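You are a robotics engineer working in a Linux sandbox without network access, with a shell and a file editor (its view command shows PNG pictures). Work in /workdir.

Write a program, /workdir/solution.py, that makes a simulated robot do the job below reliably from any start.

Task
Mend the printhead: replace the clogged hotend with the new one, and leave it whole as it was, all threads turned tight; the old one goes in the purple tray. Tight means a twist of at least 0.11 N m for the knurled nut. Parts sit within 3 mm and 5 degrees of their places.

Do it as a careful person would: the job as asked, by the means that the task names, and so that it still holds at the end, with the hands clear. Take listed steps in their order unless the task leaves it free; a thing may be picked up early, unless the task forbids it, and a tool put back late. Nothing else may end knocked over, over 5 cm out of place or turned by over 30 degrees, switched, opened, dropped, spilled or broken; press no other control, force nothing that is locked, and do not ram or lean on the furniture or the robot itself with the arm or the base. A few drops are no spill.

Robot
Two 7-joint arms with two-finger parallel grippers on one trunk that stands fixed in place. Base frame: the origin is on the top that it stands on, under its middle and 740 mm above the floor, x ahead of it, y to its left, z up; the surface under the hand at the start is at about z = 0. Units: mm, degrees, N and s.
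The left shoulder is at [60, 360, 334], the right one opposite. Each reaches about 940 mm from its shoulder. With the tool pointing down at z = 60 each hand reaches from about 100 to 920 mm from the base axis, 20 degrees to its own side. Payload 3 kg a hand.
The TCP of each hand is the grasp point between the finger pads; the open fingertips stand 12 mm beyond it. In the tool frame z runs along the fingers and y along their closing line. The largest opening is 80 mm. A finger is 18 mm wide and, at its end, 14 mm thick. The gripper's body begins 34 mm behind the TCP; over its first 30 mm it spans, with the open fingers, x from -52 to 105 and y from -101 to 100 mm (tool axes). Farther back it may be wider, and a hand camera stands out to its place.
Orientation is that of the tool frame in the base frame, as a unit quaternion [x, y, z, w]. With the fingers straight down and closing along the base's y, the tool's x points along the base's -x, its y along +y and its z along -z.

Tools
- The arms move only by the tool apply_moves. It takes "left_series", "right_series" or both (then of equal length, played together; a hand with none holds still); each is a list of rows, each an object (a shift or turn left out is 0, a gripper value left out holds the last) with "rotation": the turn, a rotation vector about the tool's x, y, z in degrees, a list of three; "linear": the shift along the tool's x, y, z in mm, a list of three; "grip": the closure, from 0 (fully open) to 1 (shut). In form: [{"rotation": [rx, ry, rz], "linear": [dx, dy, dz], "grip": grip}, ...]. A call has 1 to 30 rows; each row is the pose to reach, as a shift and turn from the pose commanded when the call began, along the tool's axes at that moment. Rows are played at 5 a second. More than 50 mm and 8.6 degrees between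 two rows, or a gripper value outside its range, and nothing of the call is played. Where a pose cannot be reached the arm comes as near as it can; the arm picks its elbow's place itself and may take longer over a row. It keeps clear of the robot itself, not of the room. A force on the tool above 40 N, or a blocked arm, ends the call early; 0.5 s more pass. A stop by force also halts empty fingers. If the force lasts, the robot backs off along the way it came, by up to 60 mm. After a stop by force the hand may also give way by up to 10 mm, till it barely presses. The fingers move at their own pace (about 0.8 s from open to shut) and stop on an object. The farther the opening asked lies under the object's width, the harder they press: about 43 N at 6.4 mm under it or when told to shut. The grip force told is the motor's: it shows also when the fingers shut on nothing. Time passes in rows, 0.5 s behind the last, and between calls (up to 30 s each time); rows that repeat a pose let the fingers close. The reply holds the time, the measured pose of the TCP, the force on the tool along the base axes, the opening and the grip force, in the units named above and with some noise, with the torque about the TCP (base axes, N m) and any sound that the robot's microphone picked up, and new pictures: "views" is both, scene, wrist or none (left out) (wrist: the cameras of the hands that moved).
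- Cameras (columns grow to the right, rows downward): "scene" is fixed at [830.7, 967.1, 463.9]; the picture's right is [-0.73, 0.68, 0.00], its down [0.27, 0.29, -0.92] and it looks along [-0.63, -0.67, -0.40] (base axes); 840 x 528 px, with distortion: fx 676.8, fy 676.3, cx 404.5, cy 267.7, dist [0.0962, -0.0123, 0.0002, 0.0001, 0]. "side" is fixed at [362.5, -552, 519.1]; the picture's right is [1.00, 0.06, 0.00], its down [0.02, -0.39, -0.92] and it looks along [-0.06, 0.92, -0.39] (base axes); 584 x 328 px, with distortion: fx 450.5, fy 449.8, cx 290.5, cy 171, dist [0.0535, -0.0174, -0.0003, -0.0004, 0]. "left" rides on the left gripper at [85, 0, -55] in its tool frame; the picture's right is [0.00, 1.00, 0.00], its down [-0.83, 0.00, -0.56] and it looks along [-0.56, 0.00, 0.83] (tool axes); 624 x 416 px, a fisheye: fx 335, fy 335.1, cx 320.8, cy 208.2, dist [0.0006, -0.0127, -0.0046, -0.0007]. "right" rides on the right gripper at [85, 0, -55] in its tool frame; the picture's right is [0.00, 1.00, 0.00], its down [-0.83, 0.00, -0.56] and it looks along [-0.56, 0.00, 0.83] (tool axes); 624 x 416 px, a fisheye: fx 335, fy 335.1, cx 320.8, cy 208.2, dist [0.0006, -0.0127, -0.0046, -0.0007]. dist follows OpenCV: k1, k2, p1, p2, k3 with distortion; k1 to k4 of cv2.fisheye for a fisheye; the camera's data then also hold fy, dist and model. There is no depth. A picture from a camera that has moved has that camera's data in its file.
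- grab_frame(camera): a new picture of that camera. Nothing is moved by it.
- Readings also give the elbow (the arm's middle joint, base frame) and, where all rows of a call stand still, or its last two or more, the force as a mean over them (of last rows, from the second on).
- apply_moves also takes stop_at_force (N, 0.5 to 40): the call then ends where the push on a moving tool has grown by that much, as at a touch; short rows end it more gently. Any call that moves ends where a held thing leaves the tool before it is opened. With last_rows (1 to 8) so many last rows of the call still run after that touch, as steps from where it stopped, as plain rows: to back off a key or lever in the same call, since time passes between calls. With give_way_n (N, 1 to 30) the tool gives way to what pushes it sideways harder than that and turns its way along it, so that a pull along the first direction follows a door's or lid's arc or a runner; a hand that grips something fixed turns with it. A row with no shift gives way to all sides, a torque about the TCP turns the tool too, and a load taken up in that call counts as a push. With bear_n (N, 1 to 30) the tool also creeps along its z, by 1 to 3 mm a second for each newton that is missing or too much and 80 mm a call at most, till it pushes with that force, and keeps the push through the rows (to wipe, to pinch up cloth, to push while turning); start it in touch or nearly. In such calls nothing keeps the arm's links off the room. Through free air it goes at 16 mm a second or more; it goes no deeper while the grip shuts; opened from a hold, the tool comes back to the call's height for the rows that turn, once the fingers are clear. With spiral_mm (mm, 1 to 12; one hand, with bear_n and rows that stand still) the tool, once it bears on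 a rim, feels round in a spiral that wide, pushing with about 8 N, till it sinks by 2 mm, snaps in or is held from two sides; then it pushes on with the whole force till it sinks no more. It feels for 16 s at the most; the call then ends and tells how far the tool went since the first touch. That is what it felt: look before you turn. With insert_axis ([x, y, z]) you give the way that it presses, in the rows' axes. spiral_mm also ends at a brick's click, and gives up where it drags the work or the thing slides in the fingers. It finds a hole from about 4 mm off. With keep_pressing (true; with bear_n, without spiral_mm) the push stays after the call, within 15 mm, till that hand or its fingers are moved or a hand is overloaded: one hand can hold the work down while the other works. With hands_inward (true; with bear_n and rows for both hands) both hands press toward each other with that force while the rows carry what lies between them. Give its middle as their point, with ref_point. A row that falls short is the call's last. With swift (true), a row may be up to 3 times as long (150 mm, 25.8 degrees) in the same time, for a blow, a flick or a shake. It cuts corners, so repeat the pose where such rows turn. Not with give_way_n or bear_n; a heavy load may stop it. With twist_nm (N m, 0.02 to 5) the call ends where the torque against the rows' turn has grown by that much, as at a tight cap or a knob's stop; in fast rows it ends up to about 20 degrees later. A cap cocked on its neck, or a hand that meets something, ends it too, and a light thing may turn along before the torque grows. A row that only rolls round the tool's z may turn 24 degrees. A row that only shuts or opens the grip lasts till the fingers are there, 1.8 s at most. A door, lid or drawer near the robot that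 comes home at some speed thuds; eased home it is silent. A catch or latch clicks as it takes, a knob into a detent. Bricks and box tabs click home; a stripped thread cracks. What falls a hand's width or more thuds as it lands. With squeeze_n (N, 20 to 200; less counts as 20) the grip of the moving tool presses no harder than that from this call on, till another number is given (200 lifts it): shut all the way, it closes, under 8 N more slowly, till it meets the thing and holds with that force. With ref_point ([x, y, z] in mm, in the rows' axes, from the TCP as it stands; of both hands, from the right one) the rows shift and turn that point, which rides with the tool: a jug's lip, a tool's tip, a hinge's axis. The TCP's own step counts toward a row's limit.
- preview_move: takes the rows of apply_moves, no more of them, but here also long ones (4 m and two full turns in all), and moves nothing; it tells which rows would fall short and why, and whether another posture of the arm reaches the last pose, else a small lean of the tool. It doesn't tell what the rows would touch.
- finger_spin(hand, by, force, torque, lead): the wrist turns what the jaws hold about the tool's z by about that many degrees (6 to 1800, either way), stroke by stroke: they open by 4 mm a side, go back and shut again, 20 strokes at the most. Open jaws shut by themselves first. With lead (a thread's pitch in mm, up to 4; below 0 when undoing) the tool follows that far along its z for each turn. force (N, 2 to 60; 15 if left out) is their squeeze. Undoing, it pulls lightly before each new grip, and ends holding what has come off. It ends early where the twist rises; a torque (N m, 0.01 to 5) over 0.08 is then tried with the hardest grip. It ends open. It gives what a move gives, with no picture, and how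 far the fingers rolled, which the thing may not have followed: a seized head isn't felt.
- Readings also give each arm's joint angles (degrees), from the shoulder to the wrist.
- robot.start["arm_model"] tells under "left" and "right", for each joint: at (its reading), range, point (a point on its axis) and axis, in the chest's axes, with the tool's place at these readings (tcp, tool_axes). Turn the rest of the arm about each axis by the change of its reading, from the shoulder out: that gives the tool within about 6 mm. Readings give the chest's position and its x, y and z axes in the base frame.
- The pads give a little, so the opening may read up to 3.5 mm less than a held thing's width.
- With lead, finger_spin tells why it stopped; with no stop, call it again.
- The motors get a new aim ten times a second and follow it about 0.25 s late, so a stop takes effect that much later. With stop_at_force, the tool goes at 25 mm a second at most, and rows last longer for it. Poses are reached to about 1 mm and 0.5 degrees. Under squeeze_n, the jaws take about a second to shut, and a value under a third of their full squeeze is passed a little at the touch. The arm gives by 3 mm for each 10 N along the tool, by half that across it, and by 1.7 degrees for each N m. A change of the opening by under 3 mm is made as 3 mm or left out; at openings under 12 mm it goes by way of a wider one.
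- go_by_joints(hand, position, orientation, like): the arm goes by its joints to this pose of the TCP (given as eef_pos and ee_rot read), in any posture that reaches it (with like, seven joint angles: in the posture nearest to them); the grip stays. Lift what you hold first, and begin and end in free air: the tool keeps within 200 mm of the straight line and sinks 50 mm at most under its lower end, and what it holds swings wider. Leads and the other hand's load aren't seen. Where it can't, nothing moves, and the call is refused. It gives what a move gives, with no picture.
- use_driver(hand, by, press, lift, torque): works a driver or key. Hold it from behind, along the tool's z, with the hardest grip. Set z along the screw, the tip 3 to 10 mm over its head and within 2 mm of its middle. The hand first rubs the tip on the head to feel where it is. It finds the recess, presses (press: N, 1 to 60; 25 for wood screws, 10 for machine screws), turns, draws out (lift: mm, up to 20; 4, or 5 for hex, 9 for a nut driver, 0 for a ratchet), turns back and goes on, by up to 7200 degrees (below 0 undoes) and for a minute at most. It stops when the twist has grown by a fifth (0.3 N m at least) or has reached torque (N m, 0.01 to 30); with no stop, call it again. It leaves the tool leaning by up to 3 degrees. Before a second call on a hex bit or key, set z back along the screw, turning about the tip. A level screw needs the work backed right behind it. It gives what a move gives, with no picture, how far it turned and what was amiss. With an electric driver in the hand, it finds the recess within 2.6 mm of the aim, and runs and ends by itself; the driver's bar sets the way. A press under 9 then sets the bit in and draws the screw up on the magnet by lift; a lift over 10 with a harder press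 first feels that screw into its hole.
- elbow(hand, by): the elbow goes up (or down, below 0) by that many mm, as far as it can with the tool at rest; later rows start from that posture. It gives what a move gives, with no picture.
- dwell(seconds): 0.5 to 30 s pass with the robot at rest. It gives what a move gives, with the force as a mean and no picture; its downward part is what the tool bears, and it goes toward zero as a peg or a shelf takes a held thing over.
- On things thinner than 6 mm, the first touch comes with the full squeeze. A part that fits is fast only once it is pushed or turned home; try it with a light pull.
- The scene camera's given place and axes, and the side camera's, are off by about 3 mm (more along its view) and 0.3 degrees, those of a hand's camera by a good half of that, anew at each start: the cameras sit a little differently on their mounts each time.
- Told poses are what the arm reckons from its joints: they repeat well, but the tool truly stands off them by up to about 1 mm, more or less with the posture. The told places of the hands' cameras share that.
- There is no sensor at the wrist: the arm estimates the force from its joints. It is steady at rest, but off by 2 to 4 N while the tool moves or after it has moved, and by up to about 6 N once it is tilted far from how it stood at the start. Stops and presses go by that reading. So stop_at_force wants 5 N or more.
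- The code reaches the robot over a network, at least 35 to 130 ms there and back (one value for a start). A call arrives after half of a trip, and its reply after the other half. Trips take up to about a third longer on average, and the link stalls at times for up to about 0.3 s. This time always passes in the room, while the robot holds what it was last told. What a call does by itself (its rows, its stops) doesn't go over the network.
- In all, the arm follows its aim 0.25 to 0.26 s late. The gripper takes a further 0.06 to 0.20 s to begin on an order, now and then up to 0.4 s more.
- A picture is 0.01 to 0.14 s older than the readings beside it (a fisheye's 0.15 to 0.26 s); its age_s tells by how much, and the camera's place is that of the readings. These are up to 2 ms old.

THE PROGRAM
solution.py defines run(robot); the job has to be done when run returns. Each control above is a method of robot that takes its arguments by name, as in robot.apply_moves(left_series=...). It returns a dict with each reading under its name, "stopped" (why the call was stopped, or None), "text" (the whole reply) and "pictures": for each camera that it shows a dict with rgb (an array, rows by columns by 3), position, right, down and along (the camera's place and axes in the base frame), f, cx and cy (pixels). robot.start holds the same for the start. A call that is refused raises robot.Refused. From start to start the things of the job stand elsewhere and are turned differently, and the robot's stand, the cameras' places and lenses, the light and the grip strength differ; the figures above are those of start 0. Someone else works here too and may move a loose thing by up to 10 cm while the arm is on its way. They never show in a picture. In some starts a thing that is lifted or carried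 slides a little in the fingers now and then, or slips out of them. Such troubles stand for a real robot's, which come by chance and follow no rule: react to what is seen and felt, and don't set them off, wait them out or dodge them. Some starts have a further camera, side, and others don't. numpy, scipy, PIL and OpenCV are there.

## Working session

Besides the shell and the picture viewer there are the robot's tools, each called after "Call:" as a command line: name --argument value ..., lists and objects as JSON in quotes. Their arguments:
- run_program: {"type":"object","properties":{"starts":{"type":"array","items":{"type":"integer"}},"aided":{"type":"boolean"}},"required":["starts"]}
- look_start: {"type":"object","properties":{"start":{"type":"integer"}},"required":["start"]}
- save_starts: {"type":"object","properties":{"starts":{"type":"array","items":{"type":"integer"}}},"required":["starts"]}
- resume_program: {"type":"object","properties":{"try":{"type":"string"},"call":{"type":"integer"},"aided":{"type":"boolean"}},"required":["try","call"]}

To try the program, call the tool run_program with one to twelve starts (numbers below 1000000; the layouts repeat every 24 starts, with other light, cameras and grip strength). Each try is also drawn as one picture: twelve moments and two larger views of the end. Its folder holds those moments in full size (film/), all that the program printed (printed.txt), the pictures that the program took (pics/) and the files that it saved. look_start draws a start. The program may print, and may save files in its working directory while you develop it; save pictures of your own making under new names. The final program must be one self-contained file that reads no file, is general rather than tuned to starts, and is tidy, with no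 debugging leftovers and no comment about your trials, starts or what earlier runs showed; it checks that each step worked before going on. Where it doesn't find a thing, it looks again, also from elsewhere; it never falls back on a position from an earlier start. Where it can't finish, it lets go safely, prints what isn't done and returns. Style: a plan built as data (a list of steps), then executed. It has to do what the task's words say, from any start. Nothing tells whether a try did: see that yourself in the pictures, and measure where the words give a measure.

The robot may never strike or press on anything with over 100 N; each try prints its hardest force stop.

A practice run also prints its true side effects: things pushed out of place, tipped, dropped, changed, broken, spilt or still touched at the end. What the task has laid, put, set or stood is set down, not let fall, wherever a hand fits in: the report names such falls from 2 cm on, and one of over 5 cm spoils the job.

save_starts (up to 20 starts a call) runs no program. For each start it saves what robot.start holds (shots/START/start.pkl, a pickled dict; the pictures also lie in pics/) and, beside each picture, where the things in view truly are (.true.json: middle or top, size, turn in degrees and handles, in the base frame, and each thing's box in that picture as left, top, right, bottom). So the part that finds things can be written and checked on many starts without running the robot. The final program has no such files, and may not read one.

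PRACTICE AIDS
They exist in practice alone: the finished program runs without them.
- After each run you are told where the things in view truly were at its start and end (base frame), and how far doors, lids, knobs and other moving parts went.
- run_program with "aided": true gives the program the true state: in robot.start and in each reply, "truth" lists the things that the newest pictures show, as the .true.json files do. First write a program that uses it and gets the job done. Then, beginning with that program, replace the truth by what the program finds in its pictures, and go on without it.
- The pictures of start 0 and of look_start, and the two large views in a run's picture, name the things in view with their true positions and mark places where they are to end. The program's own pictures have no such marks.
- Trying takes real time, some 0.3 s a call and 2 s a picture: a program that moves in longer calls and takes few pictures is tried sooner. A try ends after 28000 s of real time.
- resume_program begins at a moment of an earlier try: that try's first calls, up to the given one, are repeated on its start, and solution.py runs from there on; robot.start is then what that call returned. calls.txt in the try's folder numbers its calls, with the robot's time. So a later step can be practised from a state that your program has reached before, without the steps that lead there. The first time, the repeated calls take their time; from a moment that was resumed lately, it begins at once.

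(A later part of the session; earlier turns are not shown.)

```bash
cd /workdir; cat src/g_arm.py src/h_planner.py src/i_eyes.py
```

```text
# ----------------------------------------------------------------------------------------- arm

class Arm:
    """One arm: where its tool is (`place`), where it was last told to be (`aim`) and what it holds."""

    def __init__(self, robot, hand):
        self.robot, self.hand = robot, hand
        self.mount, self.doubt = CAMERA, 3.
        self.rest = outlook(hand, 140, 620, 520)
        self.load, self.awkward, self.refused = None, [], []
        self.read(robot.start)
        self.aim, self.hover = self.place, 420

    def read(self, reply):
        self.place = pose(*reply[f'{self.hand}_eef_pos'])
        self.place[:3, :3] = Rotation.from_quat(reply[f'{self.hand}_ee_rot']).as_matrix()
        self.joints = np.array(reply[f'{self.hand}_joint angles'], float)
        self.opening, self.squeeze = reply[f'{self.hand}_grip_width'], reply[f'{self.hand}_grip_force']
        if self.load and self.squeeze < 4:
            thing, self.load, self.aim = self.load, None, self.place
            thing.lose()
            raise Trouble(f'the {thing.name} slipped out of the fingers')

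    def rows(self, way):
        """The rows for a list of (pose, opening or None)."""
        steps = [motion(self.aim, tool).tolist() for tool, _ in way]
        return [{'linear': step[:3], 'rotation': step[3:], **({} if opening is None else {'grip': 1 - opening / 80})}
                for step, (_, opening) in zip(steps, way)]

    def reachable(self, tools):
        """How many of these poses, one after the other, are in reach."""
        rows = self.rows([(tool, None) for tool in tools])
        text = self.robot.preview_move(**{f'{self.hand}_series': rows})['text']
        short = re.search(r'fall short\D*(\d+)', text)
        return int(short[1]) - 1 if short else len(tools)

    def play(self, way, force=None):
        """Go through a list of (pose, opening or None); with `force`, tells whether a touch ended it."""
        options = {'stop_at_force': force} if force else {}
        for first in range(0, len(way), 30):
            part = way[first:first + 30]
            reply = self.robot.apply_moves(**{f'{self.hand}_series': self.rows(part)}, **options)
            tools, self.aim = [self.aim] + [tool for tool, _ in part], part[-1][0]
            self.read(reply)
            if reply['stopped'] and force and "row's line" in reply['text']:
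                passed = [tool for start, end in zip(tools, tools[1:]) for tool in line(start, end, .2)]
                self.aim = min(passed, key=lambda tool: norm(tool[:3, 3] - self.place[:3, 3]))
                return True
            self.check_arrival(reply)
        return False

    def check_arrival(self, reply):
        miss = motion(self.aim, self.place)
        if reply['stopped'] or norm(miss[:3]) > 6 or norm(miss[3:]) > 4:
            self.aim = self.place
            self.awkward.append(self.joints)
            raise Trouble(reply['stopped'] or f'the {self.hand} arm fell short')

    def move(self, goal, step=40., opening=None):
        self.play([(tool, opening) for tool in line(self.aim, goal, step)])

    def feel(self, goal, force, slowly=14.):
        """Go straight to a pose, the last stretch slowly; tells whether something was touched."""
        way = motion(self.aim, goal)
        share = 1 - slowly / (norm(way[:3]) + 1e-6)
        near = self.aim @ pose(*way * max(share, 0))
        tools = (line(self.aim, near, 5) if share > 0 else []) + line(near, goal, 2)
        return self.play([(tool, None) for tool in tools], force)

    def grip(self, opening):
        self.play([(self.aim, opening)])

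    def rise(self):
        """Go straight up to the height that the tool came down from, as far as that is in reach."""
        if self.hover > self.aim[2, 3] + 1:
            way = line(self.aim, raised(self.aim, self.hover - self.aim[2, 3]), 25)
            self.play([(tool, None) for tool in way[:self.reachable(way)]])

    def swing(self, goal):
        """Take the joints straight to a posture, in as many legs as the robot wants; tells whether it got there."""
        for _ in range(8):
            legs = [goal] + [self.joints + share * (goal - self.joints) for share in (.7, .5, .35, .2)]
            legs = [leg for leg in legs if leg is goal or np.abs(leg - self.joints).max() > 12]
            reached = next((leg for leg in legs if direct(self.hand, self.joints, leg) and self.go(leg)), None)
            if reached is None or reached is goal:
                break
        if reached is not goal:
            self.refused.append((self.joints + goal) / 2)
        return reached is goal

    def go(self, joints):
        """Go to a posture by the joints; tells whether the robot would do so."""
        tool = skeleton(self.hand, joints[None])[0][0]
        orientation = Rotation.from_matrix(tool[:3, :3]).as_quat().tolist()
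        try:
            reply = self.robot.go_by_joints(hand=self.hand, position=tool[:3, 3].tolist(), orientation=orientation,
                                            like=joints.tolist())
        except self.robot.Refused:
            return False
        self.aim, self.hover = tool, tool[2, 3]
        self.read(reply)
        self.check_arrival(reply)
        return True

    def tighten(self, torque):
        """Let the wrist turn what is between the fingers; tells whether the twist rose to `torque`."""
        reply = self.robot.finger_spin(hand=self.hand, by=240, force=20, torque=torque, lead=PITCH)
        self.read(reply)
        self.aim = self.place
        return 'rose to the torque' in reply['text']

    def look(self, opening=None):
        """Come to rest, with the fingers at this opening, and take a picture."""
        self.grip(opening)
        picture = self.robot.grab_frame(camera=self.hand)['pictures'][self.hand]
        return View(picture, self.place[:3, 3], self.opening, self.mount)


# ------------------------------------------------------------------------------------- planner

Reach = namedtuple('Reach', 'cost joints', defaults=(np.inf, None))

MARGIN, NARROW = 25, 8  # the free space that is wanted round the arm, and the least that will do
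SHYNESS = 14  # the robot keeps its own parts this far apart
OVER_STUDS = 132  # the lowest TCP height at which a held part clears the head


def cheapest(options, price, patience=60):
    """The (cost, option) with the lowest cost; an option is a tuple that begins with a cost of its own."""
    best = np.inf, None
    for option in sorted(options, key=lambda option: option[0]):
        if option[0] >= best[0] or patience == 0:
            break
        cost = option[0] + price(*option[1:])
        patience -= bool(np.isfinite(cost))
        best = min(best, (cost, option), key=lambda pair: pair[0])
    return best


class Planner:
    """Chooses postures and ways that keep an arm off the room, the things and the robot itself."""

    def __init__(self, things, arms):
        self.things, self.room, self.random = things, Room(), np.random.default_rng(0)
        self.blocked = []  # poses that the tool did not get to
        self.idle = {arm.hand: skeleton(other.hand, other.rest[None])[1][0, :10] for arm, other in zip(arms, arms[::-1])}

    def gaps(self, arm, balls, touching=(), grounded=0):
        """The least free space round sets of balls; the last `grounded` of each may touch the table."""
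        points, radii = balls[..., :3], balls[..., 3]
        floor = np.minimum(points[..., 2], self.room.distance(points) + np.interp(points[..., 2], (50, 100), (2, -6)))
        floor[..., floor.shape[-1] - grounded:] = np.inf
        free, low = np.minimum(floor, self.room.stand.distance(points) - SHYNESS), points[..., 2] - radii < 150
        for thing in self.things:
            if low.any() and not (thing.holder or thing.lost or thing in touching):
                free[low] = np.minimum(free[low], thing.distance(points[low]))
        return np.minimum(free - radii, ball_gaps(balls, self.idle[arm.hand]) - SHYNESS).min(-1)

    def arm_gaps(self, arm, joints, hand):
        """For rows of joint angles: the balls of the `hand`, and the free space round the rest of the arm."""
        tools, balls = skeleton(arm.hand, joints)
        hands = np.tile(hand, (len(joints), 1, 1))
        hands[..., :3] = hand[:, :3] @ tools[:, :3, :3].swapaxes(1, 2) + tools[:, None, :3, 3]
        own = ball_gaps(np.concatenate([hands, balls[:, FOLDING:]], 1), balls[:, :TRUNK]).min(-1) - SHYNESS
        return hands, np.minimum(own, self.gaps(arm, balls[:, TRUNK:]))

    def priced(self, arm, tool, opening, touching=()):
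        """The postures that reach a pose, and how awkward each is; infinitely so if it touches something."""
        hand = hand_balls(opening)
        gap = self.gaps(arm, np.c_[carry(tool, hand[:, :3]), hand[:, 3]], touching, 4)
        joints = postures(arm.hand, tool, 5.) if gap > 0 else np.zeros((0, 7))
        joints = joints[np.abs(joints[:, 2]) < 110]
        if not len(joints):
            return joints, np.zeros(0)
        gaps = np.minimum(self.arm_gaps(arm, joints, hand)[1], gap)
        failures = sum(np.abs(joints - tried).max(1) < 20 for tried in arm.awkward)
        costs = strain(joints) + 5 * np.maximum(1 - gaps / (MARGIN + 5), 0) ** 2 + 4 * failures
        return joints, np.where(gaps > 0, costs, np.inf)

    def reach(self, arm, tool, opening, touching=(), lowest=70):
        """The best posture over a pose, at least `lowest` high, from which the tool can go straight down to it."""
        best = Reach()
        joints, costs = self.priced(arm, tool, opening, touching)
        failures = sum(norm(motion(tool, tried)) < 10 for tried in self.blocked)
        for height, fine in ((45, 0), (75, 3), (105, 1.2), (OVER_STUDS, .6), (155, 0)):
            if np.isfinite(costs).any() and height >= tool[2, 3] - 5:
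                above, prices = self.priced(arm, raised(tool, height - tool[2, 3]), opening, touching)
                jumps = norm(above[:, None] - joints, axis=2)
                smooth = jumps.min(1) < 40
                joints, costs = above[smooth], np.maximum(prices, costs[jumps.argmin(1)])[smooth]
                totals = costs + fine + 3 * failures + np.abs(joints - arm.joints).max(1, initial=0) / 400
                if height >= lowest and totals.min(initial=np.inf) < best.cost:
                    best = Reach(totals.min(), joints[totals.argmin()])
        return best

    def sweep(self, arm, joints, touching=()):
        """The free space round the whole arm and its load, for rows of joint angles."""
        hand = hand_balls(arm.opening)
        if arm.load:
            solid = arm.load.bulk.solids[0]
            rim = carry(solid.frame, np.c_[solid.rim[4::9], np.full(8, solid.bottom)])
            hand = np.r_[hand, np.c_[carry(arm.load.offset, rim), np.zeros(8)]]
        hands, gaps = self.arm_gaps(arm, joints, hand)
        return np.minimum(gaps, self.gaps(arm, hands, touching))

    def targets(self, arm, ends, trees):
        """Postures to grow the trees towards: first the plain ways round, then ever more at random."""
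        axes = np.eye(7)
        own = axes[0] + axes[6]
        high = outlook(arm.hand, 0, 450, 450) * (1 - own)
        yield ends[1]
        for lift in (10, 22, 45):
            yield from (joints - lift * axes[1] for joints in (*ends, ends.mean(0)))
        for count in range(500):
            tree = trees[count % 2]
            joints = tree[self.random.integers(len(tree))][-1]
            yield joints * own + high if count % 5 == 0 else joints + self.random.normal(0, 14, 7)

    def route(self, arm, goal):
        """A roomy way to a posture, found by growing a tree of ways from each end; None if there is none."""
        def advance(start, end):
            joints = np.linspace(start, end, int(np.abs(end - start).max() / 2) + 2)
            wanted = np.minimum((end_gaps + np.abs(joints[:, None] - ends).max(2) / 2).min(1), margin) - 3
            free = self.sweep(arm, joints) > wanted
            for refused in arm.refused:
                free &= np.abs(joints - refused).max(1) > 3
            return end if free.all() else joints[int(.7 * free.argmin())]

        ends, trees = np.array([arm.joints, goal]), ([[arm.joints]], [[goal]])
        end_gaps = self.sweep(arm, ends)
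        for count, target in enumerate(self.targets(arm, ends, trees)):
            margin, target = np.interp(count, (100, 400), (MARGIN, NARROW)), np.clip(target, LOWEST + 4, HIGHEST - 4)
            for tree in trees[::(-1) ** count]:
                branch = min(tree, key=lambda way: norm(way[-1] - target))
                target = advance(branch[-1], target)
                tree.append(branch + [target])
            if trees[0][-1][-1] is trees[1][-1][-1]:
                break
        else:
            return None
        rest, way = trees[0][-1][1:] + trees[1][-1][-2::-1], [arm.joints]
        while rest:
            skip = next((k for k in range(len(rest) - 1, 0, -1) if advance(way[-1], rest[k]) is rest[k]), 0)
            way, rest = way + [rest[skip]], rest[skip + 1:]
        return way[1:]

    def spots(self, thing, near, arms):
        """Bare places on the table for a thing, as (cost, pose): near a point, and handy for these arms."""
        points = ground(near[:2] - 600, near[:2] + 600, 24).reshape(-1, 3)
        space = bare = self.room.bare_radius(points)
        for other in self.things:
            if other is not thing and not (other.holder or other.lost):
                space = np.minimum(space, other.distance(points + 5 * UP) - 10)
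        costs = norm(points[:, :2] - near[:2], axis=1) / 150 + np.maximum(thing.radius + 35 - space, 0) / 20
        costs += np.maximum(160 - points[:, 0], 0) / 40 + np.maximum(100 - bare, 0) / 50
        for arm in arms:
            away = norm((points - MIRROR[arm.hand] * SHOULDER)[:, :2], axis=1)
            costs += np.maximum(np.abs(away - 540) - 200, 0) / 30
            space[np.abs(away - 500) > 290] = 0
        return [(cost, pose(*point)) for cost, point, free in zip(costs, points, space) if free > thing.radius + 20]

    def viewpoints(self, arm, target):
        """Postures that look down on the surroundings of a point, from different sides; the best first."""
        found = []
        for yaw in range(0, 360, 60):
            options = [(abs(lean) / 20, pose(*target[:2], rz=yaw) @ pose(ry=180 + lean) @ pose(42, 0, -230))
                       for lean in (0, -15, 15, -30, 30)]
            cost, option = cheapest(options, lambda tool: self.priced(arm, tool, 80)[1].min(initial=np.inf))
            if option:
                joints, costs = self.priced(arm, option[1], 80)
                found.append((cost, joints[costs.argmin()]))
        return sorted(found, key=lambda pair: pair[0])


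# ------------------------------------------------------------------------------ finding things

RECOGNISED = .36  # the least agreement between a shape's edges and a picture
COLOURED = .33  # the least agreement between a shape's colours and the pictures


class Eyes:
    """Keeps what is known about the things' places in line with the pictures."""

    def __init__(self, things):
        self.things, self.head = list(things.values()), things['carriage']
        self.table, self.false_leads = 0., []

    def whole(self, thing):
        """A thing's shape, with all that sits on it."""
        shape = thing.shape
        for part in self.things:
            if part.holder is thing:
                shape = shape.joined(part.shape.placed(part.offset))
        return shape

    def match(self, view, thing, guess, spans, slack, shape=None):
        """Lay a thing on a picture, within `spans` of a guess: (how well it agrees, its pose)."""
        hand = view.blinds
        view.blinds = hand + [(other.shape, other.place) for other in self.things
                              if other not in (thing, thing.holder) and not other.lost
                              and not (shape and other.holder is thing) and norm((other.place - guess)[:2, 3]) < 200]
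        turnable = np.array([1, 1, 1, 1, 1, thing.period > 0])
        place, score = snap([view], shape or thing.shape, guess, turnable * spans)
        place, share = fit([view], shape or thing.shape, place, turnable * slack)
        view.blinds = hand
        return min(score, share), place

    def sightings(self, views, thing, middle, span):
        """Places within `span` of a point where the table shows a thing's colours, the likeliest first."""
        step = np.clip(max(thing.radius / 12, span / 200), 2, 6)
        sides = thing.sides if thing.fallen else [thing.side._replace(shape=self.whole(thing))]
        found = [lead for side in sides for lead in search(views, side.shape, middle, span, step, side.period)]
        found.sort(key=lambda lead: -lead[0])
        taken = [other for other in self.things if other is not thing and not (other.holder or other.lost)]
        return [level(place, self.table) for score, place in found if score > COLOURED
                and all(other.distance(place[:3, 3] + 5 * UP) > 3 for other in taken)
                and sum(lead is thing and norm((there - place)[:2, 3]) < 15 for lead, there in self.false_leads) < 2]

    def spot(self, views, thing, middle, span):
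        """Find a thing roughly, from afar; tells whether it was seen."""
        places = self.sightings(views, thing, middle, span)
        if places:
            thing.put(places[0])
        return bool(places)

    def locate(self, view, thing, doubt):
        """Find a thing exactly, on the table right below; `doubt` is how far the camera may be off in height.

        Returns the pose at which it appears, which is above or under the table by the camera's error.
        """
        def best(guesses):
            trials = [self.match(view, thing, raised(guess, z), (5, 5, 0, 0, 0, 8), (2, 2, doubt, 0, 0, 2), shape)
                      for guess in guesses for z in ((0, -3, 3, -6, 6) if doubt > 1 else (0,))]
            return max([(quality, place), *trials], key=lambda pair: pair[0])

        shape, known = self.whole(thing), level(thing.place, self.table)
        quality, place = 0, known
        quality, place = best([known])
        if quality < .7:
            turns = (0, 90) if thing.period == 180 else (0,)
            sighted = self.sightings([view], thing, known[:3, 3], 150)
            quality, place = best(there @ pose(rz=turn) for there in sighted for turn in turns)
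        if quality < .5:
            quality, place = best(pose(*8 * way) @ known for way in circle(np.arange(0, 360, 60)))
        if quality < .7:
            quality, place = best([level(place, self.table)])
        if quality < RECOGNISED:
            thing.lose()
            self.false_leads.append((thing, known))
            raise Trouble(f'the {thing.name} is not where it was')
        turn = wrap(yaw_of(place) - yaw_of(known), thing.period) if thing.period else 0
        along = (view.tool @ view.mount)[:3, 2]
        thing.put(pose(*place[:3, 3] + (self.table - place[2, 3]) / along[2] * along, rz=yaw_of(known) + turn))
        return place

    def identify(self, view, thing, doubt):
        """See which side a fallen thing lies on, and where exactly."""
        middle, trials = thing.place[:3, 3], []
        for side in thing.sides:
            thing.lay(side)
            places, yaws, scores = colour_scores([view], side.shape, middle, 36, 2, side.period)
            for yaw, layer in zip(yaws, scores):
                guess = pose(*places.reshape(-1, 3)[layer.argmax(), :2], self.table, rz=yaw)
                trials.append((*self.match(view, thing, guess, (6, 6, 0, 0, 0, 6), (2, 2, doubt, 0, 0, 2)), side))
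        _, place, side = max(trials, key=lambda trial: trial[0])
        thing.lay(side)
        thing.put(place)
        thing.fallen = False
        self.locate(view, thing, doubt)

    def follow_head(self, view):
        """Take note of the small shifts that the head makes when it is worked on."""
        before = self.head.place
        quality, place = self.match(view, self.head, before, (3, 3, 0, 0, 0, 2), (1.5, 1.5, 0, 0, 0, 1.5))
        if quality > 1.4 * RECOGNISED:
            self.head.put(place)
        else:
            self.locate(view, self.head, 0)
        if np.abs(motion(before, self.head.place)).max() > 8:
            raise Trouble('the head has moved')

    def follow_load(self, view, thing):
        """Measure how a thing sits in the fingers; tells whether it sits well enough to go on the head."""
        if thing.period:
            near = self.match(view, thing, thing.place, (0, 3, 3, 0, 0, 0), (.5, 2, 2, 2, 0, 1))
            wide = self.match(view, thing, thing.place, (0, 8, 8, 16, 0, 0), (.5, 2, 2, 3, 0, 1))
            quality, place = wide if wide[0] > near[0] + .15 else near
        else:
            quality, place = self.match(view, thing, thing.place, (0, 6, 0, 0, 0, 0), (.5, 1, .2, 0, 0, 0))
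        if quality < .8 * RECOGNISED:
            return False
        thing.put(place, thing.holder)
        x, _, z = thing.offset[:3, 3]
        upright = thing.offset[2, 2] < -np.cos(np.radians(3))
        return upright and abs(z - thing.grip_height) < 4 and (thing.period or abs(x) < 1.8)

    def follow_part(self, view, thing):
        """Measure how a part sits on the head; tells whether it was seen there."""
        if 'hotend' in thing.name:
            spans, slack = (1.5, 4, 6, 0, 0, 0), (1, 2, 1.5, 2, 0, 2)
        else:
            spans, slack = (0, 0, 8, 0, 0, 0), np.array([.5, .5, 2, 1, 1, .5]) * [1, 1, 1, *[thing.period > 0] * 3]
        quality, place = self.match(view, thing, self.head.place @ raised(thing.seat, 3), spans, slack)
        if quality > RECOGNISED:
            thing.put(place, self.head)
        return quality > RECOGNISED

    def calibrate(self, arm, views, places):
        """From views of the head at several rolls, and where each put it: the camera's place, and the head's."""
        known = np.vstack([np.c_[np.eye(3), -(view.tool @ view.mount)[:3, :3]] / .3 for view in views])
        seen = np.hstack([place[:3, 3] for place in places]) / .3
        prior = np.diag([0, 0, 1 / .7, 1 / 2, 1 / 2, 1 / 3.5])
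        head, shift = np.linalg.lstsq(np.r_[known, prior], np.r_[seen, np.zeros(6)], rcond=None)[0].reshape(2, 3)
        for view in views:
            view.mount = view.mount @ pose(*shift)
        slack = 2, 2, .6, 0, 0, 2, 1.5, 1.5, 2, .2, .2, .2
        place, share = fit(views, self.whole(self.head), pose(*head, rz=yaw_of(places[0])), slack)
        if share < 1.4 * RECOGNISED:
            raise Trouble('the views of the head do not agree')
        self.head.put(place)
        arm.mount, arm.doubt, self.table = views[0].mount, .5, place[2, 3]
```

```bash
cd /workdir; cat src/j_job.py
```

```text
# ------------------------------------------------------------------------------------- the job

# A way to take a thing: the tool's pose on it, after the thing has been turned by `skew` about its z.
Hold = namedtuple('Hold', 'cost arm grasp skew width')

# Bearing, distance and pitch of the views that cover the table.
SURVEY = {'left': ((45, 470, 35), (0, 560, 25), (-50, 450, 40)),
          'right': ((25, 520, 25), (-15, 620, 25), (-55, 450, 40))}
PALM_ON_STUD = 71  # a TCP height on the head that the palm lets it reach everywhere
LEANS = (0, -10, 10, -20, 20, -35, 35, 50)
RELAY = 3.5  # what it costs to set a thing down on the way and take it anew


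def opening_for(thing, hold):
    return min(hold.width + 14 + abs(hold.skew) * (thing.period > 0 and abs(hold.skew) < 90) / 2, 80)


class Mover:
    """Takes the hands to the things, and the things to their places on the table."""

    def __init__(self, robot):
        self.robot, self.things = robot, make_things()
        self.head, self.tray = self.things['carriage'], self.things['tray']
        self.arms = [Arm(robot, 'left'), Arm(robot, 'right')]
        self.planner, self.eyes = Planner(list(self.things.values()), self.arms), Eyes(self.things)
        self.shifts = itertools.cycle((0, 20, -12))

    def travel(self, arm, goal):
        """Take an arm to a posture; the other one makes room first."""
        for other in self.arms:
            if other is not arm and goal is not arm.rest and np.abs(other.joints - other.rest).max() > 40:
                self.travel(other, other.rest)
        arm.rise()
        arm.refused.clear()
        for _ in range(4):
            way = self.planner.route(arm, goal)
            if way is None:
                break
            if all(arm.swing(joints) for joints in way):
                return
            if np.abs(arm.joints - goal).max() < 20:
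                break
        arm.awkward.append(goal)
        raise Trouble(f'the {arm.hand} arm finds no way')

    def touched(self, thing, tool):
        """What the hand may come close to when it takes or leaves a thing at this pose."""
        return [thing] + [other for other in (self.head, self.tray)
                          if other.distance(tool[:3, 3] * [1, 1, 0] + 14 * UP) < -7]

    def reach(self, arm, thing, tool, opening=None):
        touching = self.touched(thing, tool)
        opening = opening or (arm.opening if arm.load else thing.width) + 12
        return self.planner.reach(arm, tool, opening, touching, OVER_STUDS if self.head in touching else 70)

    def approach(self, arm, thing, tool, opening=None):
        """Bring a hand over the pose at which it is to take or leave a thing."""
        above = raised(tool, arm.aim[2, 3] - tool[2, 3])
        reach = self.reach(arm, thing, tool, opening)
        if reach.joints is None:
            raise Trouble(f'the {arm.hand} hand does not get at the {thing.name}')
        if np.abs(motion(arm.aim, above)).max() > 12 or np.abs(arm.joints - reach.joints).max() > 45:
            self.travel(arm, reach.joints)
        way = line(arm.aim, tool, 40)
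        if arm.reachable(way) < len(way):
            arm.awkward.append(reach.joints)
            self.planner.blocked.append(tool)
            raise Trouble(f'the {arm.hand} hand does not get down to the {thing.name}')

    def survey(self):
        """Pictures of the whole table from high up, each time from somewhat other places."""
        shift, views = next(self.shifts), []
        for arm in self.arms:
            for bearing, distance, pitch in SURVEY[arm.hand]:
                self.travel(arm, outlook(arm.hand, bearing + shift, distance, 430, pitch))
                views.append(arm.look())
        return views

    def find(self, thing):
        """Look for a thing round the place where it was, from several sides, and then all over the table."""
        middle, views = thing.place[:3, 3], []
        options = [(cost + arm.doubt, arm, joints) for arm in self.arms if not arm.load
                   for cost, joints in self.planner.viewpoints(arm, middle)]
        for _, arm, joints in sorted(options, key=lambda option: option[0])[:3]:
            self.travel(arm, joints)
            views.append(arm.look(80))
            if self.eyes.spot(views, thing, middle, 260):
                return
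        if not self.eyes.spot(self.survey(), thing, np.array([400, 0]), 800):
            self.eyes.false_leads.clear()
            raise Trouble(f'the {thing.name} is nowhere to be seen')

    def holds(self, thing, leans=LEANS, tilts=(0, -14, 14)):
        """The ways in which a thing may be taken from the table; long things turn into line between the fingers."""
        turns, skews = (0, 180), (0, -20, 20, -40, 40) if 'hotend' in thing.name else (0,)
        if not thing.period:
            turns, skews = (0,), range(0, 360, 30)
        holds = []
        for number, (turn, y, width) in enumerate(thing.grips):
            for about, lean, tilt in itertools.product(turns, leans, tilts):
                grasp = thing.grasp(turn + about, y, lean, tilt)
                cost = number / 2 + about / 200 + (abs(lean) + abs(tilt)) / 10
                holds += [Hold(cost + abs(skew) * (thing.period > 0) / 10, arm, grasp, skew, width)
                          for arm in self.arms for skew in skews]
        return holds

    def square_holds(self, thing, arms):
        """The ways in which these arms may hold a thing for the work on the head."""
        turns, skews = ((0, 180), (0,)) if thing.period else ((0,), range(0, 360, 30))
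        return [Hold(turn / 200, arm, thing.square_grasp(turn), skew, thing.width)
                for arm, turn, skew in itertools.product(arms, turns, skews)]

    def hold_cost(self, thing, place, hold):
        return self.reach(hold.arm, thing, place @ pose(rz=hold.skew) @ hold.grasp, opening_for(thing, hold)).cost

    def best_hold(self, thing, place, holds):
        return cheapest(holds, lambda *way: self.hold_cost(thing, place, Hold(0, *way)))

    def hover(self, thing, hold):
        """Bring the open hand close over a thing on the table, and take a picture."""
        tool = thing.place @ pose(rz=hold.skew) @ hold.grasp
        self.approach(hold.arm, thing, tool, opening_for(thing, hold))
        hold.arm.move(raised(tool, max(52 - tool[2, 3], 38)), opening=opening_for(thing, hold))
        return hold.arm.look()

    def examine(self, thing):
        """Find a thing that is lost, and see which side it lies on if it may have fallen."""
        if thing.lost:
            self.find(thing)
        if thing.fallen:
            holds = [Hold(abs(lean) / 10 + arm.doubt, arm, raised(thing.grasp(turn, 0, lean), 20), 0, 50)
                     for arm in self.arms for turn in range(0, 360, 30) for lean in LEANS]
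            hold = self.best_hold(thing, thing.place, holds)[1]
            if hold is None:
                raise Trouble(f'no hand gets at the {thing.name}')
            self.eyes.identify(self.hover(thing, hold), thing, hold.arm.doubt)

    def visit(self, thing, holds, limit=np.inf):
        """See exactly where a thing lies, from a hand that can take it; returns the hold, if any is in reach."""
        for _ in range(4):
            expected = thing.place
            cost, hold = self.best_hold(thing, expected, holds)
            if cost >= limit:
                return None
            self.eyes.locate(self.hover(thing, hold), thing, hold.arm.doubt)
            shift = np.abs(motion(expected, thing.place)).max()
            if shift < 4 or shift < 12 and self.hold_cost(thing, thing.place, hold) < cost + 1:
                return hold
        raise Trouble(f'the {thing.name} does not keep still')

    def straddle(self, arm, thing, tool, lowest=0.):
        """Go down with the open fingers on both sides of a thing, at least to `lowest` if not to the pose."""
        arm.move(raised(tool, arm.aim[2, 3] - tool[2, 3]))
        if arm.feel(tool, 9) and arm.aim[2, 3] > max(tool[2, 3] + 3, lowest):
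            self.planner.blocked.append(tool)
            raise Trouble(f'the fingers do not get round the {thing.name}')

    def close_on(self, arm, thing, place, width):
        """Grip a thing, which thereby comes to lie at `place`."""
        arm.grip(width - (4 if thing.period else 3))
        if arm.squeeze < 6 or abs(arm.opening - width + 1) > 3:
            arm.grip(width + 10)
            self.planner.blocked.append(arm.aim)
            raise Trouble(f'the fingers have not got the {thing.name}')
        thing.put(place, arm)
        arm.load = thing

    def let_go(self, thing, holder=None):
        arm, thing.holder.load = thing.holder, None
        thing.put(thing.place if holder else level(thing.place, self.eyes.table), holder)
        arm.grip(arm.opening + 10)

    def pick(self, thing, holds, limit=np.inf):
        """Take a thing from the table with one of these holds; returns it, if any was in reach."""
        hold = self.visit(thing, holds, limit)
        if hold:
            place = thing.place @ pose(rz=hold.skew)
            self.straddle(hold.arm, thing, place @ hold.grasp)
            self.close_on(hold.arm, thing, place, hold.width)
            hold.arm.rise()
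        return hold

    def take(self, thing, holds):
        """Get a thing into a hand with one of these holds, moving it to a better place first if that pays."""
        if thing.holder not in self.arms:
            others = self.holds(thing)
            relayed = RELAY + min(hold.cost for hold in holds) + self.best_hold(thing, thing.place, others)[0]
            hold = self.pick(thing, holds, relayed)
            if hold:
                return hold
            if not self.pick(thing, others):
                raise Trouble(f'no hand gets at the {thing.name}')
        self.set_down(thing, holds)
        hold = self.pick(thing, holds)
        if not hold:
            raise Trouble(f'no hand can take the {thing.name} the right way')
        return hold

    def lower(self, thing, place):
        """Lower the held thing until it rests at a place."""
        arm, tool = thing.holder, place @ inv(thing.offset)
        arm.move(raised(tool, arm.aim[2, 3] - tool[2, 3]))
        arm.move(raised(tool, min(32, arm.aim[2, 3] - tool[2, 3])))
        if arm.feel(raised(tool, -.5), 8) and arm.aim[2, 3] > tool[2, 3] + 12:
            raise Trouble(f'something is under the {thing.name}')

    def set_down(self, thing, holds=()):
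        """Put the held thing on a bare spot of the table, where one of these `holds` can take it again."""
        arm, grasp = thing.holder, inv(thing.offset)

        def price(place):
            cost = self.reach(arm, thing, place @ grasp).cost
            return cost + self.best_hold(thing, place, holds)[0] - least if holds and cost < np.inf else cost

        least = min([hold.cost for hold in holds], default=0)
        takers = [hold.arm for hold in holds if hold.cost == least][:1]
        options = [(cost + abs(wrap(turn)) / 300, level(spot @ pose(rz=yaw_of(thing.place) + turn), self.eyes.table))
                   for cost, spot in self.planner.spots(thing, self.head.place[:3, 3], {arm, *takers})
                   for turn in range(0, 360, 45)]
        option = cheapest(options, price)[1]
        if option is None:
            raise Trouble(f'there is no room for the {thing.name} on the table')
        self.approach(arm, thing, option[1] @ grasp)
        self.lower(thing, option[1])
        self.let_go(thing)
        arm.move(raised(arm.aim, 38))
        if not thing.fallen:
            self.eyes.locate(arm.look(), thing, arm.doubt)

    def tip_back(self, thing):
        """Give a thing a quarter turn: take it with the hand leaning one way, and leave it leaning the other."""
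        def grasps():
            more = 10 * (thing.height > 40)
            return [[thing.grasp(turn, 0, lean) for lean in (55 + more, -25 - more)[::way]]
                    for turn, way in ((0, 1), (180, -1))]

        hold = self.take(thing, [Hold(0, arm, grasp, skew, thing.grips[-1][2]) for grasp, _ in grasps()
                                 for arm in self.arms for skew in range(0, 360, thing.period or 30)])
        way = [np.allclose(grasp, hold.grasp) for grasp, _ in grasps()].index(True)
        thing.lay(tipped(thing.side, -90, 360))
        thing.offset, thing.fallen = inv(grasps()[way][1]), True
        self.set_down(thing)

    def stand_up(self, thing):
        """See to it that a thing is at hand and, if it lies on the table, the right way up."""
        for _ in range(4):
            if thing.fallen and thing.holder:
                self.set_down(thing)
            self.examine(thing)
            if thing.side is thing.upright:
                return
            if thing.holder:
                self.set_down(thing)
            self.tip_back(thing)
        raise Trouble(f'the {thing.name} does not stand up')

    def bring(self, thing, places, holds):
        """Carry a thing over one of these places, setting it down on the way if its hold has to change."""
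        def best_place(arm, grasp):
            return cheapest([(0, place) for place in places], lambda place: self.reach(arm, thing, place @ grasp).cost)

        grasps = {(hold.arm, hold.grasp.tobytes()): hold.grasp for hold in holds}
        costs = {key: best_place(key[0], grasp)[0] for key, grasp in grasps.items()}
        holds = [hold._replace(cost=hold.cost + costs[hold.arm, hold.grasp.tobytes()]) for hold in holds]
        relayed = RELAY + min(hold.cost for hold in holds)
        if thing.holder not in self.arms or best_place(thing.holder, inv(thing.offset))[0] >= relayed:
            self.take(thing, holds)
        option = best_place(thing.holder, inv(thing.offset))[1]
        if option is None:
            self.set_down(thing)
            raise Trouble(f'the {thing.name} cannot be brought to its place')
        self.approach(thing.holder, thing, option[1] @ inv(thing.offset))
        return option[1]
```

```bash
cd /workdir; cat src/k_steps.py
```

```text
class Job(Mover):
    """The steps of the repair. Each can be begun again, from whatever state a trouble has left."""

    def __init__(self, robot):
        super().__init__(robot)
        self.team, self.worker, self.attempt = [], None, 0

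    # ---- getting ready

    def look_round(self, _):
        """Find the head, the tray and the new hotend, and what else stands on the table."""
        views = self.survey()
        loose = [self.head, self.tray, self.things['new hotend']]
        for part in self.things.values():
            if part not in loose:
                part.holder, part.offset = self.head, part.seat
        for thing in loose:
            if not self.eyes.spot(views, thing, np.array([400, 0]), 800):
                raise Trouble(f'the {thing.name} is nowhere to be seen')
        for part in self.things.values():
            part.lost = False
        solids = [solid.placed(thing.place) for thing in loose for solid in thing.bulk.solids]
        for view in views:
            self.planner.room.add(view, solids)
        self.planner.room.settle(solids)

    def measure_head(self, head):
        """Choose the hands for the work on the head, and measure the head with their cameras."""
        if head.lost:
            self.find(head)
        costs = np.array([[self.best_hold(part, part.place, self.square_holds(part, [arm]))[0]
                           for part in self.things.values() if part.holder is head] for arm in self.arms])
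        team = min([0, 1], [0], [1], key=lambda team: costs[team].min(0).sum() + 15 * len(team))
        self.team = [self.arms[k] for k in team]
        for arm in self.team:
            self.calibrate(arm)

    def calibrate(self, arm):
        """Look at the head with the hand rolled in different ways."""
        head = self.head
        views, places, turns = [], [], []
        for _ in range(4):
            tools = {turn: head.place @ pose(z=OVER_STUDS, rz=turn - 90) @ pose(ry=180) for turn in range(0, 360, 30)}
            options = [(abs(wrap(turn)) / 180 + sum(max(110 - abs(wrap(turn - other)), 0) / 8 for other in turns), turn)
                       for turn in tools if turn not in turns]
            option = cheapest(options, lambda turn: self.reach(arm, head, tools[turn]).cost)[1]
            if option:
                self.travel(arm, self.reach(arm, head, tools[option[1]]).joints)
                views.append(arm.look(60))
                places.append(self.eyes.locate(views[-1], head, 3))
                turns.append(option[1])
        if len(views) < 2:
            raise Trouble('no hand gets at the head')
        self.eyes.calibrate(arm, views, places)

    # ---- work on the head

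    def over(self, thing, skew=0.):
        """Bring the open hand over a part on the head and look; returns the tool's pose on the part."""
        if self.head.lost:
            self.find(self.head)
        hold = self.best_hold(thing, thing.place, self.square_holds(thing, self.team))[1]
        if hold is None:
            raise Trouble(f'no hand gets at the {thing.name}')
        self.worker, grasp = hold.arm, pose(rz=hold.skew + skew) @ hold.grasp
        self.approach(self.worker, thing, thing.place @ grasp)
        tool = thing.place @ grasp
        self.worker.move(raised(tool, self.eyes.table + OVER_STUDS - tool[2, 3]))
        self.eyes.follow_head(self.worker.look(thing.width + (8 if thing.width < 30 else 12)))
        return level(thing.place, thing.place[2, 3]) @ grasp

    def pull_off(self, thing):
        """Take a part straight up from the head."""
        skew = (3.5, 5, 2)[self.attempt % 3] if 'hotend' in thing.name else 0
        tool, arm = self.over(thing, skew), self.worker
        self.straddle(arm, thing, tool, self.eyes.table + PALM_ON_STUD)
        self.close_on(arm, thing, thing.place @ pose(rz=skew), thing.width)
        if arm.feel(raised(arm.aim, min(self.eyes.table + STUD_TOP + 3 - thing.place[2, 3], 60)), 16, 0):
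            self.let_go(thing, self.head)
            raise Trouble(f'the {thing.name} is stuck on the head')
        arm.rise()

    def aligned(self, thing, z, nudge=(0, 0)):
        """The upright pose of the tool that holds a part over its seat, with its underside at height `z`."""
        arm = thing.holder
        seat = self.head.place @ pose(*thing.seat[:2, 3] + nudge, z)
        tool = level(arm.aim, 0) @ pose(ry=180)
        if thing.period:
            tool = pose(rz=yaw_of(seat) - yaw_of(tool @ thing.offset)) @ tool
        return pose(*(seat - tool @ thing.offset)[:3, 3]) @ tool

    def check_load(self, view, thing):
        """Set a part down, to take it anew, if it has shifted in the fingers."""
        if not self.eyes.follow_load(view, thing):
            self.set_down(thing)
            raise Trouble(f'the {thing.name} sat askew in the fingers')

    def thread_on(self, thing, depth):
        """Bring a part to the head and lower it over the studs, until its underside is at `depth`."""
        if self.head.lost:
            self.find(self.head)
        self.stand_up(thing)
        seats = [self.head.place @ thing.seat @ pose(rz=turn) for turn in ((0,) if thing.period else range(0, 360, 30))]
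        self.bring(thing, seats, self.square_holds(thing, self.team))
        arm = self.worker = thing.holder
        entry = max(STUD_TOP - 12, depth)
        for nudge in ((0, 0), (0, 0), (0, 1), (0, -1), (1, 0), (-1, 0)):
            arm.move(self.aligned(thing, STUD_TOP + 10), 10)
            view = arm.look()
            self.check_load(view, thing)
            self.eyes.follow_head(view)
            arm.move(self.aligned(thing, STUD_TOP + 3, nudge), 4)
            arm.feel(self.aligned(thing, entry, nudge), 12)
            if thing.place[2, 3] - self.eyes.table < entry + 2.5:
                break
        else:
            raise Trouble(f'the {thing.name} does not go over the studs')
        if entry > depth:
            goal = self.aligned(thing, depth, nudge)
            arm.feel(goal, 12)
            if arm.aim[2, 3] > max(goal[2, 3] + 2.5, self.eyes.table + PALM_ON_STUD):
                raise Trouble(f'the {thing.name} does not go down')

    def seated(self, thing):
        """Look whether a part sits in its place on the head."""
        arm = self.worker
        arm.move(raised(arm.aim, self.eyes.table + OVER_STUDS - 7 - arm.aim[2, 3]))
        for shift in (0, 20):
            arm.move(arm.aim @ pose(shift))
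            view = arm.look(max(thing.width + 9, 40))
            self.eyes.follow_head(view)
            if self.eyes.follow_part(view, thing):
                miss = motion(thing.seat, thing.offset)
                return norm(miss[:3]) < 2.8 and norm(miss[3:5]) < 4
        return False

    # ---- nuts

    def roll_range(self):
        """How far the hand can roll from where it is, both ways; rolling up tightens."""
        arm, ends = self.worker, []
        for way in (-1, 1):
            rolls, sense = way * np.arange(12, 265, 12), way * MIRROR[arm.hand][1]
            joints = arm.joints + np.outer(sense * np.abs(rolls), np.eye(7)[6])
            free = (sense * (joints[:, 6] + 45) < 132) & (self.planner.sweep(arm, joints, [self.head]) > 8)
            tools = [arm.aim @ pose(rz=roll) for roll in rolls[:np.cumprod(free).sum()]]
            ends.append(12 * way * arm.reachable(tools) if tools else 0)
        if ends[1] - ends[0] < 48:
            arm.awkward.append(arm.joints)
            raise Trouble('the hand has no room to turn')
        return ends

    def strokes(self, nut, way):
        """Turn a nut, stroke by stroke; after each, with the nut still gripped, yields its height over its seat."""
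        arm, (start, end) = self.worker, self.roll_range()[::way]
        axis, roll = arm.aim, 0
        while True:
            back, forth = (np.linspace(a, b, int(np.ceil(abs(b - a) / 24)) + 1) for a, b in ((roll, start), (start, end)))
            height = (nut.offset - nut.seat)[2, 3]
            grip = nut.width - (5 if height < .3 else 3)
            arm.play([(axis @ pose(rz=angle), nut.width + 7) for angle in back]
                     + [(axis @ pose(z=(angle - start) * PITCH / 360, rz=angle), grip) for angle in forth])
            if arm.squeeze < 4:
                nut.lose()
                raise Trouble(f'the {nut.name} is not on its stud')
            rise = (start - end) * PITCH / 360
            axis, roll, nut.offset = raised(axis, rise), end, raised(nut.offset, rise)
            yield height + rise

    def comes_off(self, nut):
        """Pull lightly at the gripped nut; if it comes off, the hand keeps it."""
        arm, before = self.worker, self.worker.aim
        place = level(before, nut.place[2, 3]) @ pose(rz=90)
        if arm.feel(raised(before, 10), 7, 10):
            arm.move(before)
            return False
        nut.put(arm.place @ inv(before) @ place, arm)
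        arm.load = nut
        return True

    # ---- the steps

    def undo(self, nut):
        if nut.holder is self.head:
            tool = self.over(nut)
            self.straddle(self.worker, nut, tool)
            for height in self.strokes(nut, -1):
                if height > THREAD and self.comes_off(nut):
                    break
                if height > THREAD + 2:
                    nut.offset = raised(nut.offset, -2)
                    raise Trouble(f'the {nut.name} does not come off')
        self.put_aside(nut)

    def take_off(self, thing):
        if thing.holder is self.head:
            self.pull_off(thing)
        self.put_aside(thing)

    def put_aside(self, thing):
        if thing.holder:
            self.set_down(thing)
        else:
            self.examine(thing)

    def discard(self, thing):
        if thing.holder is self.head:
            self.pull_off(thing)
        if self.tray.lost:
            self.find(self.tray)
        expected = self.tray.place
        places = [expected @ pose(z=4, rz=turn) for turn in range(0, 360, 30)]
        self.examine(thing)
        place = self.bring(thing, places, self.holds(thing, (0,), (0,)))
        arm = thing.holder
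        self.eyes.locate(arm.look(), self.tray, arm.doubt)
        shift = (self.tray.place - expected)[:3, 3]
        if norm(shift) > 20:
            raise Trouble('the tray has moved')
        self.lower(thing, pose(*shift[:2]) @ place)
        self.let_go(thing, self.tray)
        arm.move(raised(arm.aim, 38))
        if self.eyes.match(arm.look(), thing, thing.place, (8, 8, 0, 0, 0, 12), (2, 2, 3, 0, 0, 2))[0] < .7 * RECOGNISED:
            thing.lose()
            raise Trouble(f'the {thing.name} is not in the tray')

    def put_on(self, thing):
        if thing.holder is self.head:
            self.pull_off(thing)
        self.thread_on(thing, thing.seat[2, 3])
        self.let_go(thing, self.head)
        thing.offset = thing.seat
        if not self.seated(thing):
            raise Trouble(f'the {thing.name} does not sit in its place')

    def fasten(self, nut):
        if nut.holder is self.head:
            tool = self.over(nut)
            self.straddle(self.worker, nut, tool)
        else:
            self.thread_on(nut, nut.seat[2, 3] + THREAD)
            self.check_load(self.worker.look(), nut)
            self.let_go(nut, self.head)
            nut.offset = raised(nut.seat, THREAD)
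            tool = level(self.worker.aim, 0) @ pose(ry=180)
            self.worker.move(pose(*(nut.place - tool)[:3, 3] + nut.grip_height * UP) @ tool)
        arm, caught = self.worker, False
        for height in self.strokes(nut, 1):
            if not caught and height < THREAD - 1:
                if self.comes_off(nut):
                    raise Trouble(f'the {nut.name} has not caught the thread')
                caught = True
            if height < -.9:
                break
        nut.offset = nut.seat
        arm.grip(nut.width + 7)
        tight = any(arm.tighten(TIGHT) for _ in range(3))
        if not (self.seated(nut) and tight):
            nut.offset = raised(nut.seat, max((nut.offset - nut.seat)[2, 3], 0))
            raise Trouble(f'the {nut.name} is not tight')

    def withdraw(self, _):
        for arm in self.arms:
            if np.abs(arm.joints - arm.rest).max() > 40:
                self.travel(arm, arm.rest)

    # ---- troubles

    def back_off(self):
        """After a trouble: open an empty hand a little, and go up."""
        for arm in self.arms:
            if not arm.load and arm.squeeze > 4:
                arm.grip(min(arm.opening + 9, 80))
            arm.rise()

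    def empty_hands(self, _):
        self.back_off()
        for arm in self.arms:
            if arm.load:
                self.set_down(arm.load)

    def give_up(self):
        """Leave everything at rest, with the hands clear."""
        perform(self, Job.empty_hands, 'carriage', 'set down what the hands hold')
        perform(self, Job.withdraw, 'carriage', 'take the hands away')


TIGHT = .14  # N m, with a margin over the 0.11 that is asked for
ATTEMPTS = 8

PLAN = [
    (Job.look_round, 'carriage', 'find the things'),
    (Job.measure_head, 'carriage', 'measure the head'),
    (Job.undo, 'front nut', 'undo the front nut'),
    (Job.undo, 'rear nut', 'undo the rear nut'),
    (Job.take_off, 'grille', 'take off the grille'),
    (Job.take_off, 'fan', 'take off the fan'),
    (Job.take_off, 'shroud', 'take off the shroud'),
    (Job.take_off, 'duct', 'take off the cooling duct'),
    (Job.take_off, 'clamp', 'take off the neck clamp'),
    (Job.discard, 'old hotend', 'put the clogged hotend in the purple tray'),
    (Job.put_on, 'new hotend', 'put in the new hotend'),
    (Job.put_on, 'clamp', 'put on the neck clamp'),
    (Job.put_on, 'duct', 'put on the cooling duct'),
    (Job.put_on, 'shroud', 'put on the shroud'),
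    (Job.put_on, 'fan', 'put on the fan'),
    (Job.put_on, 'grille', 'put on the grille'),
    (Job.fasten, 'rear nut', 'turn the rear nut tight'),
    (Job.fasten, 'front nut', 'turn the front nut tight'),
    (Job.withdraw, 'carriage', 'take the hands away'),
]


def perform(job, step, name, words):
    """Do one step of the plan, beginning it again after a trouble; tells whether it is done."""
    for job.attempt in range(ATTEMPTS):
        try:
            if job.attempt:
                job.back_off()
            step(job, job.things[name])
            return True
        except Exception as trouble:
            print(f'Trying to {words}: {trouble}')
    return False


def run(robot):
    job = Job(robot)
    for number, step in enumerate(PLAN):
        if not perform(job, *step):
            job.give_up()
            print('Not done:', '; '.join(words for _, _, words in PLAN[number:]))
            return
    print('The printhead is mended.')
```

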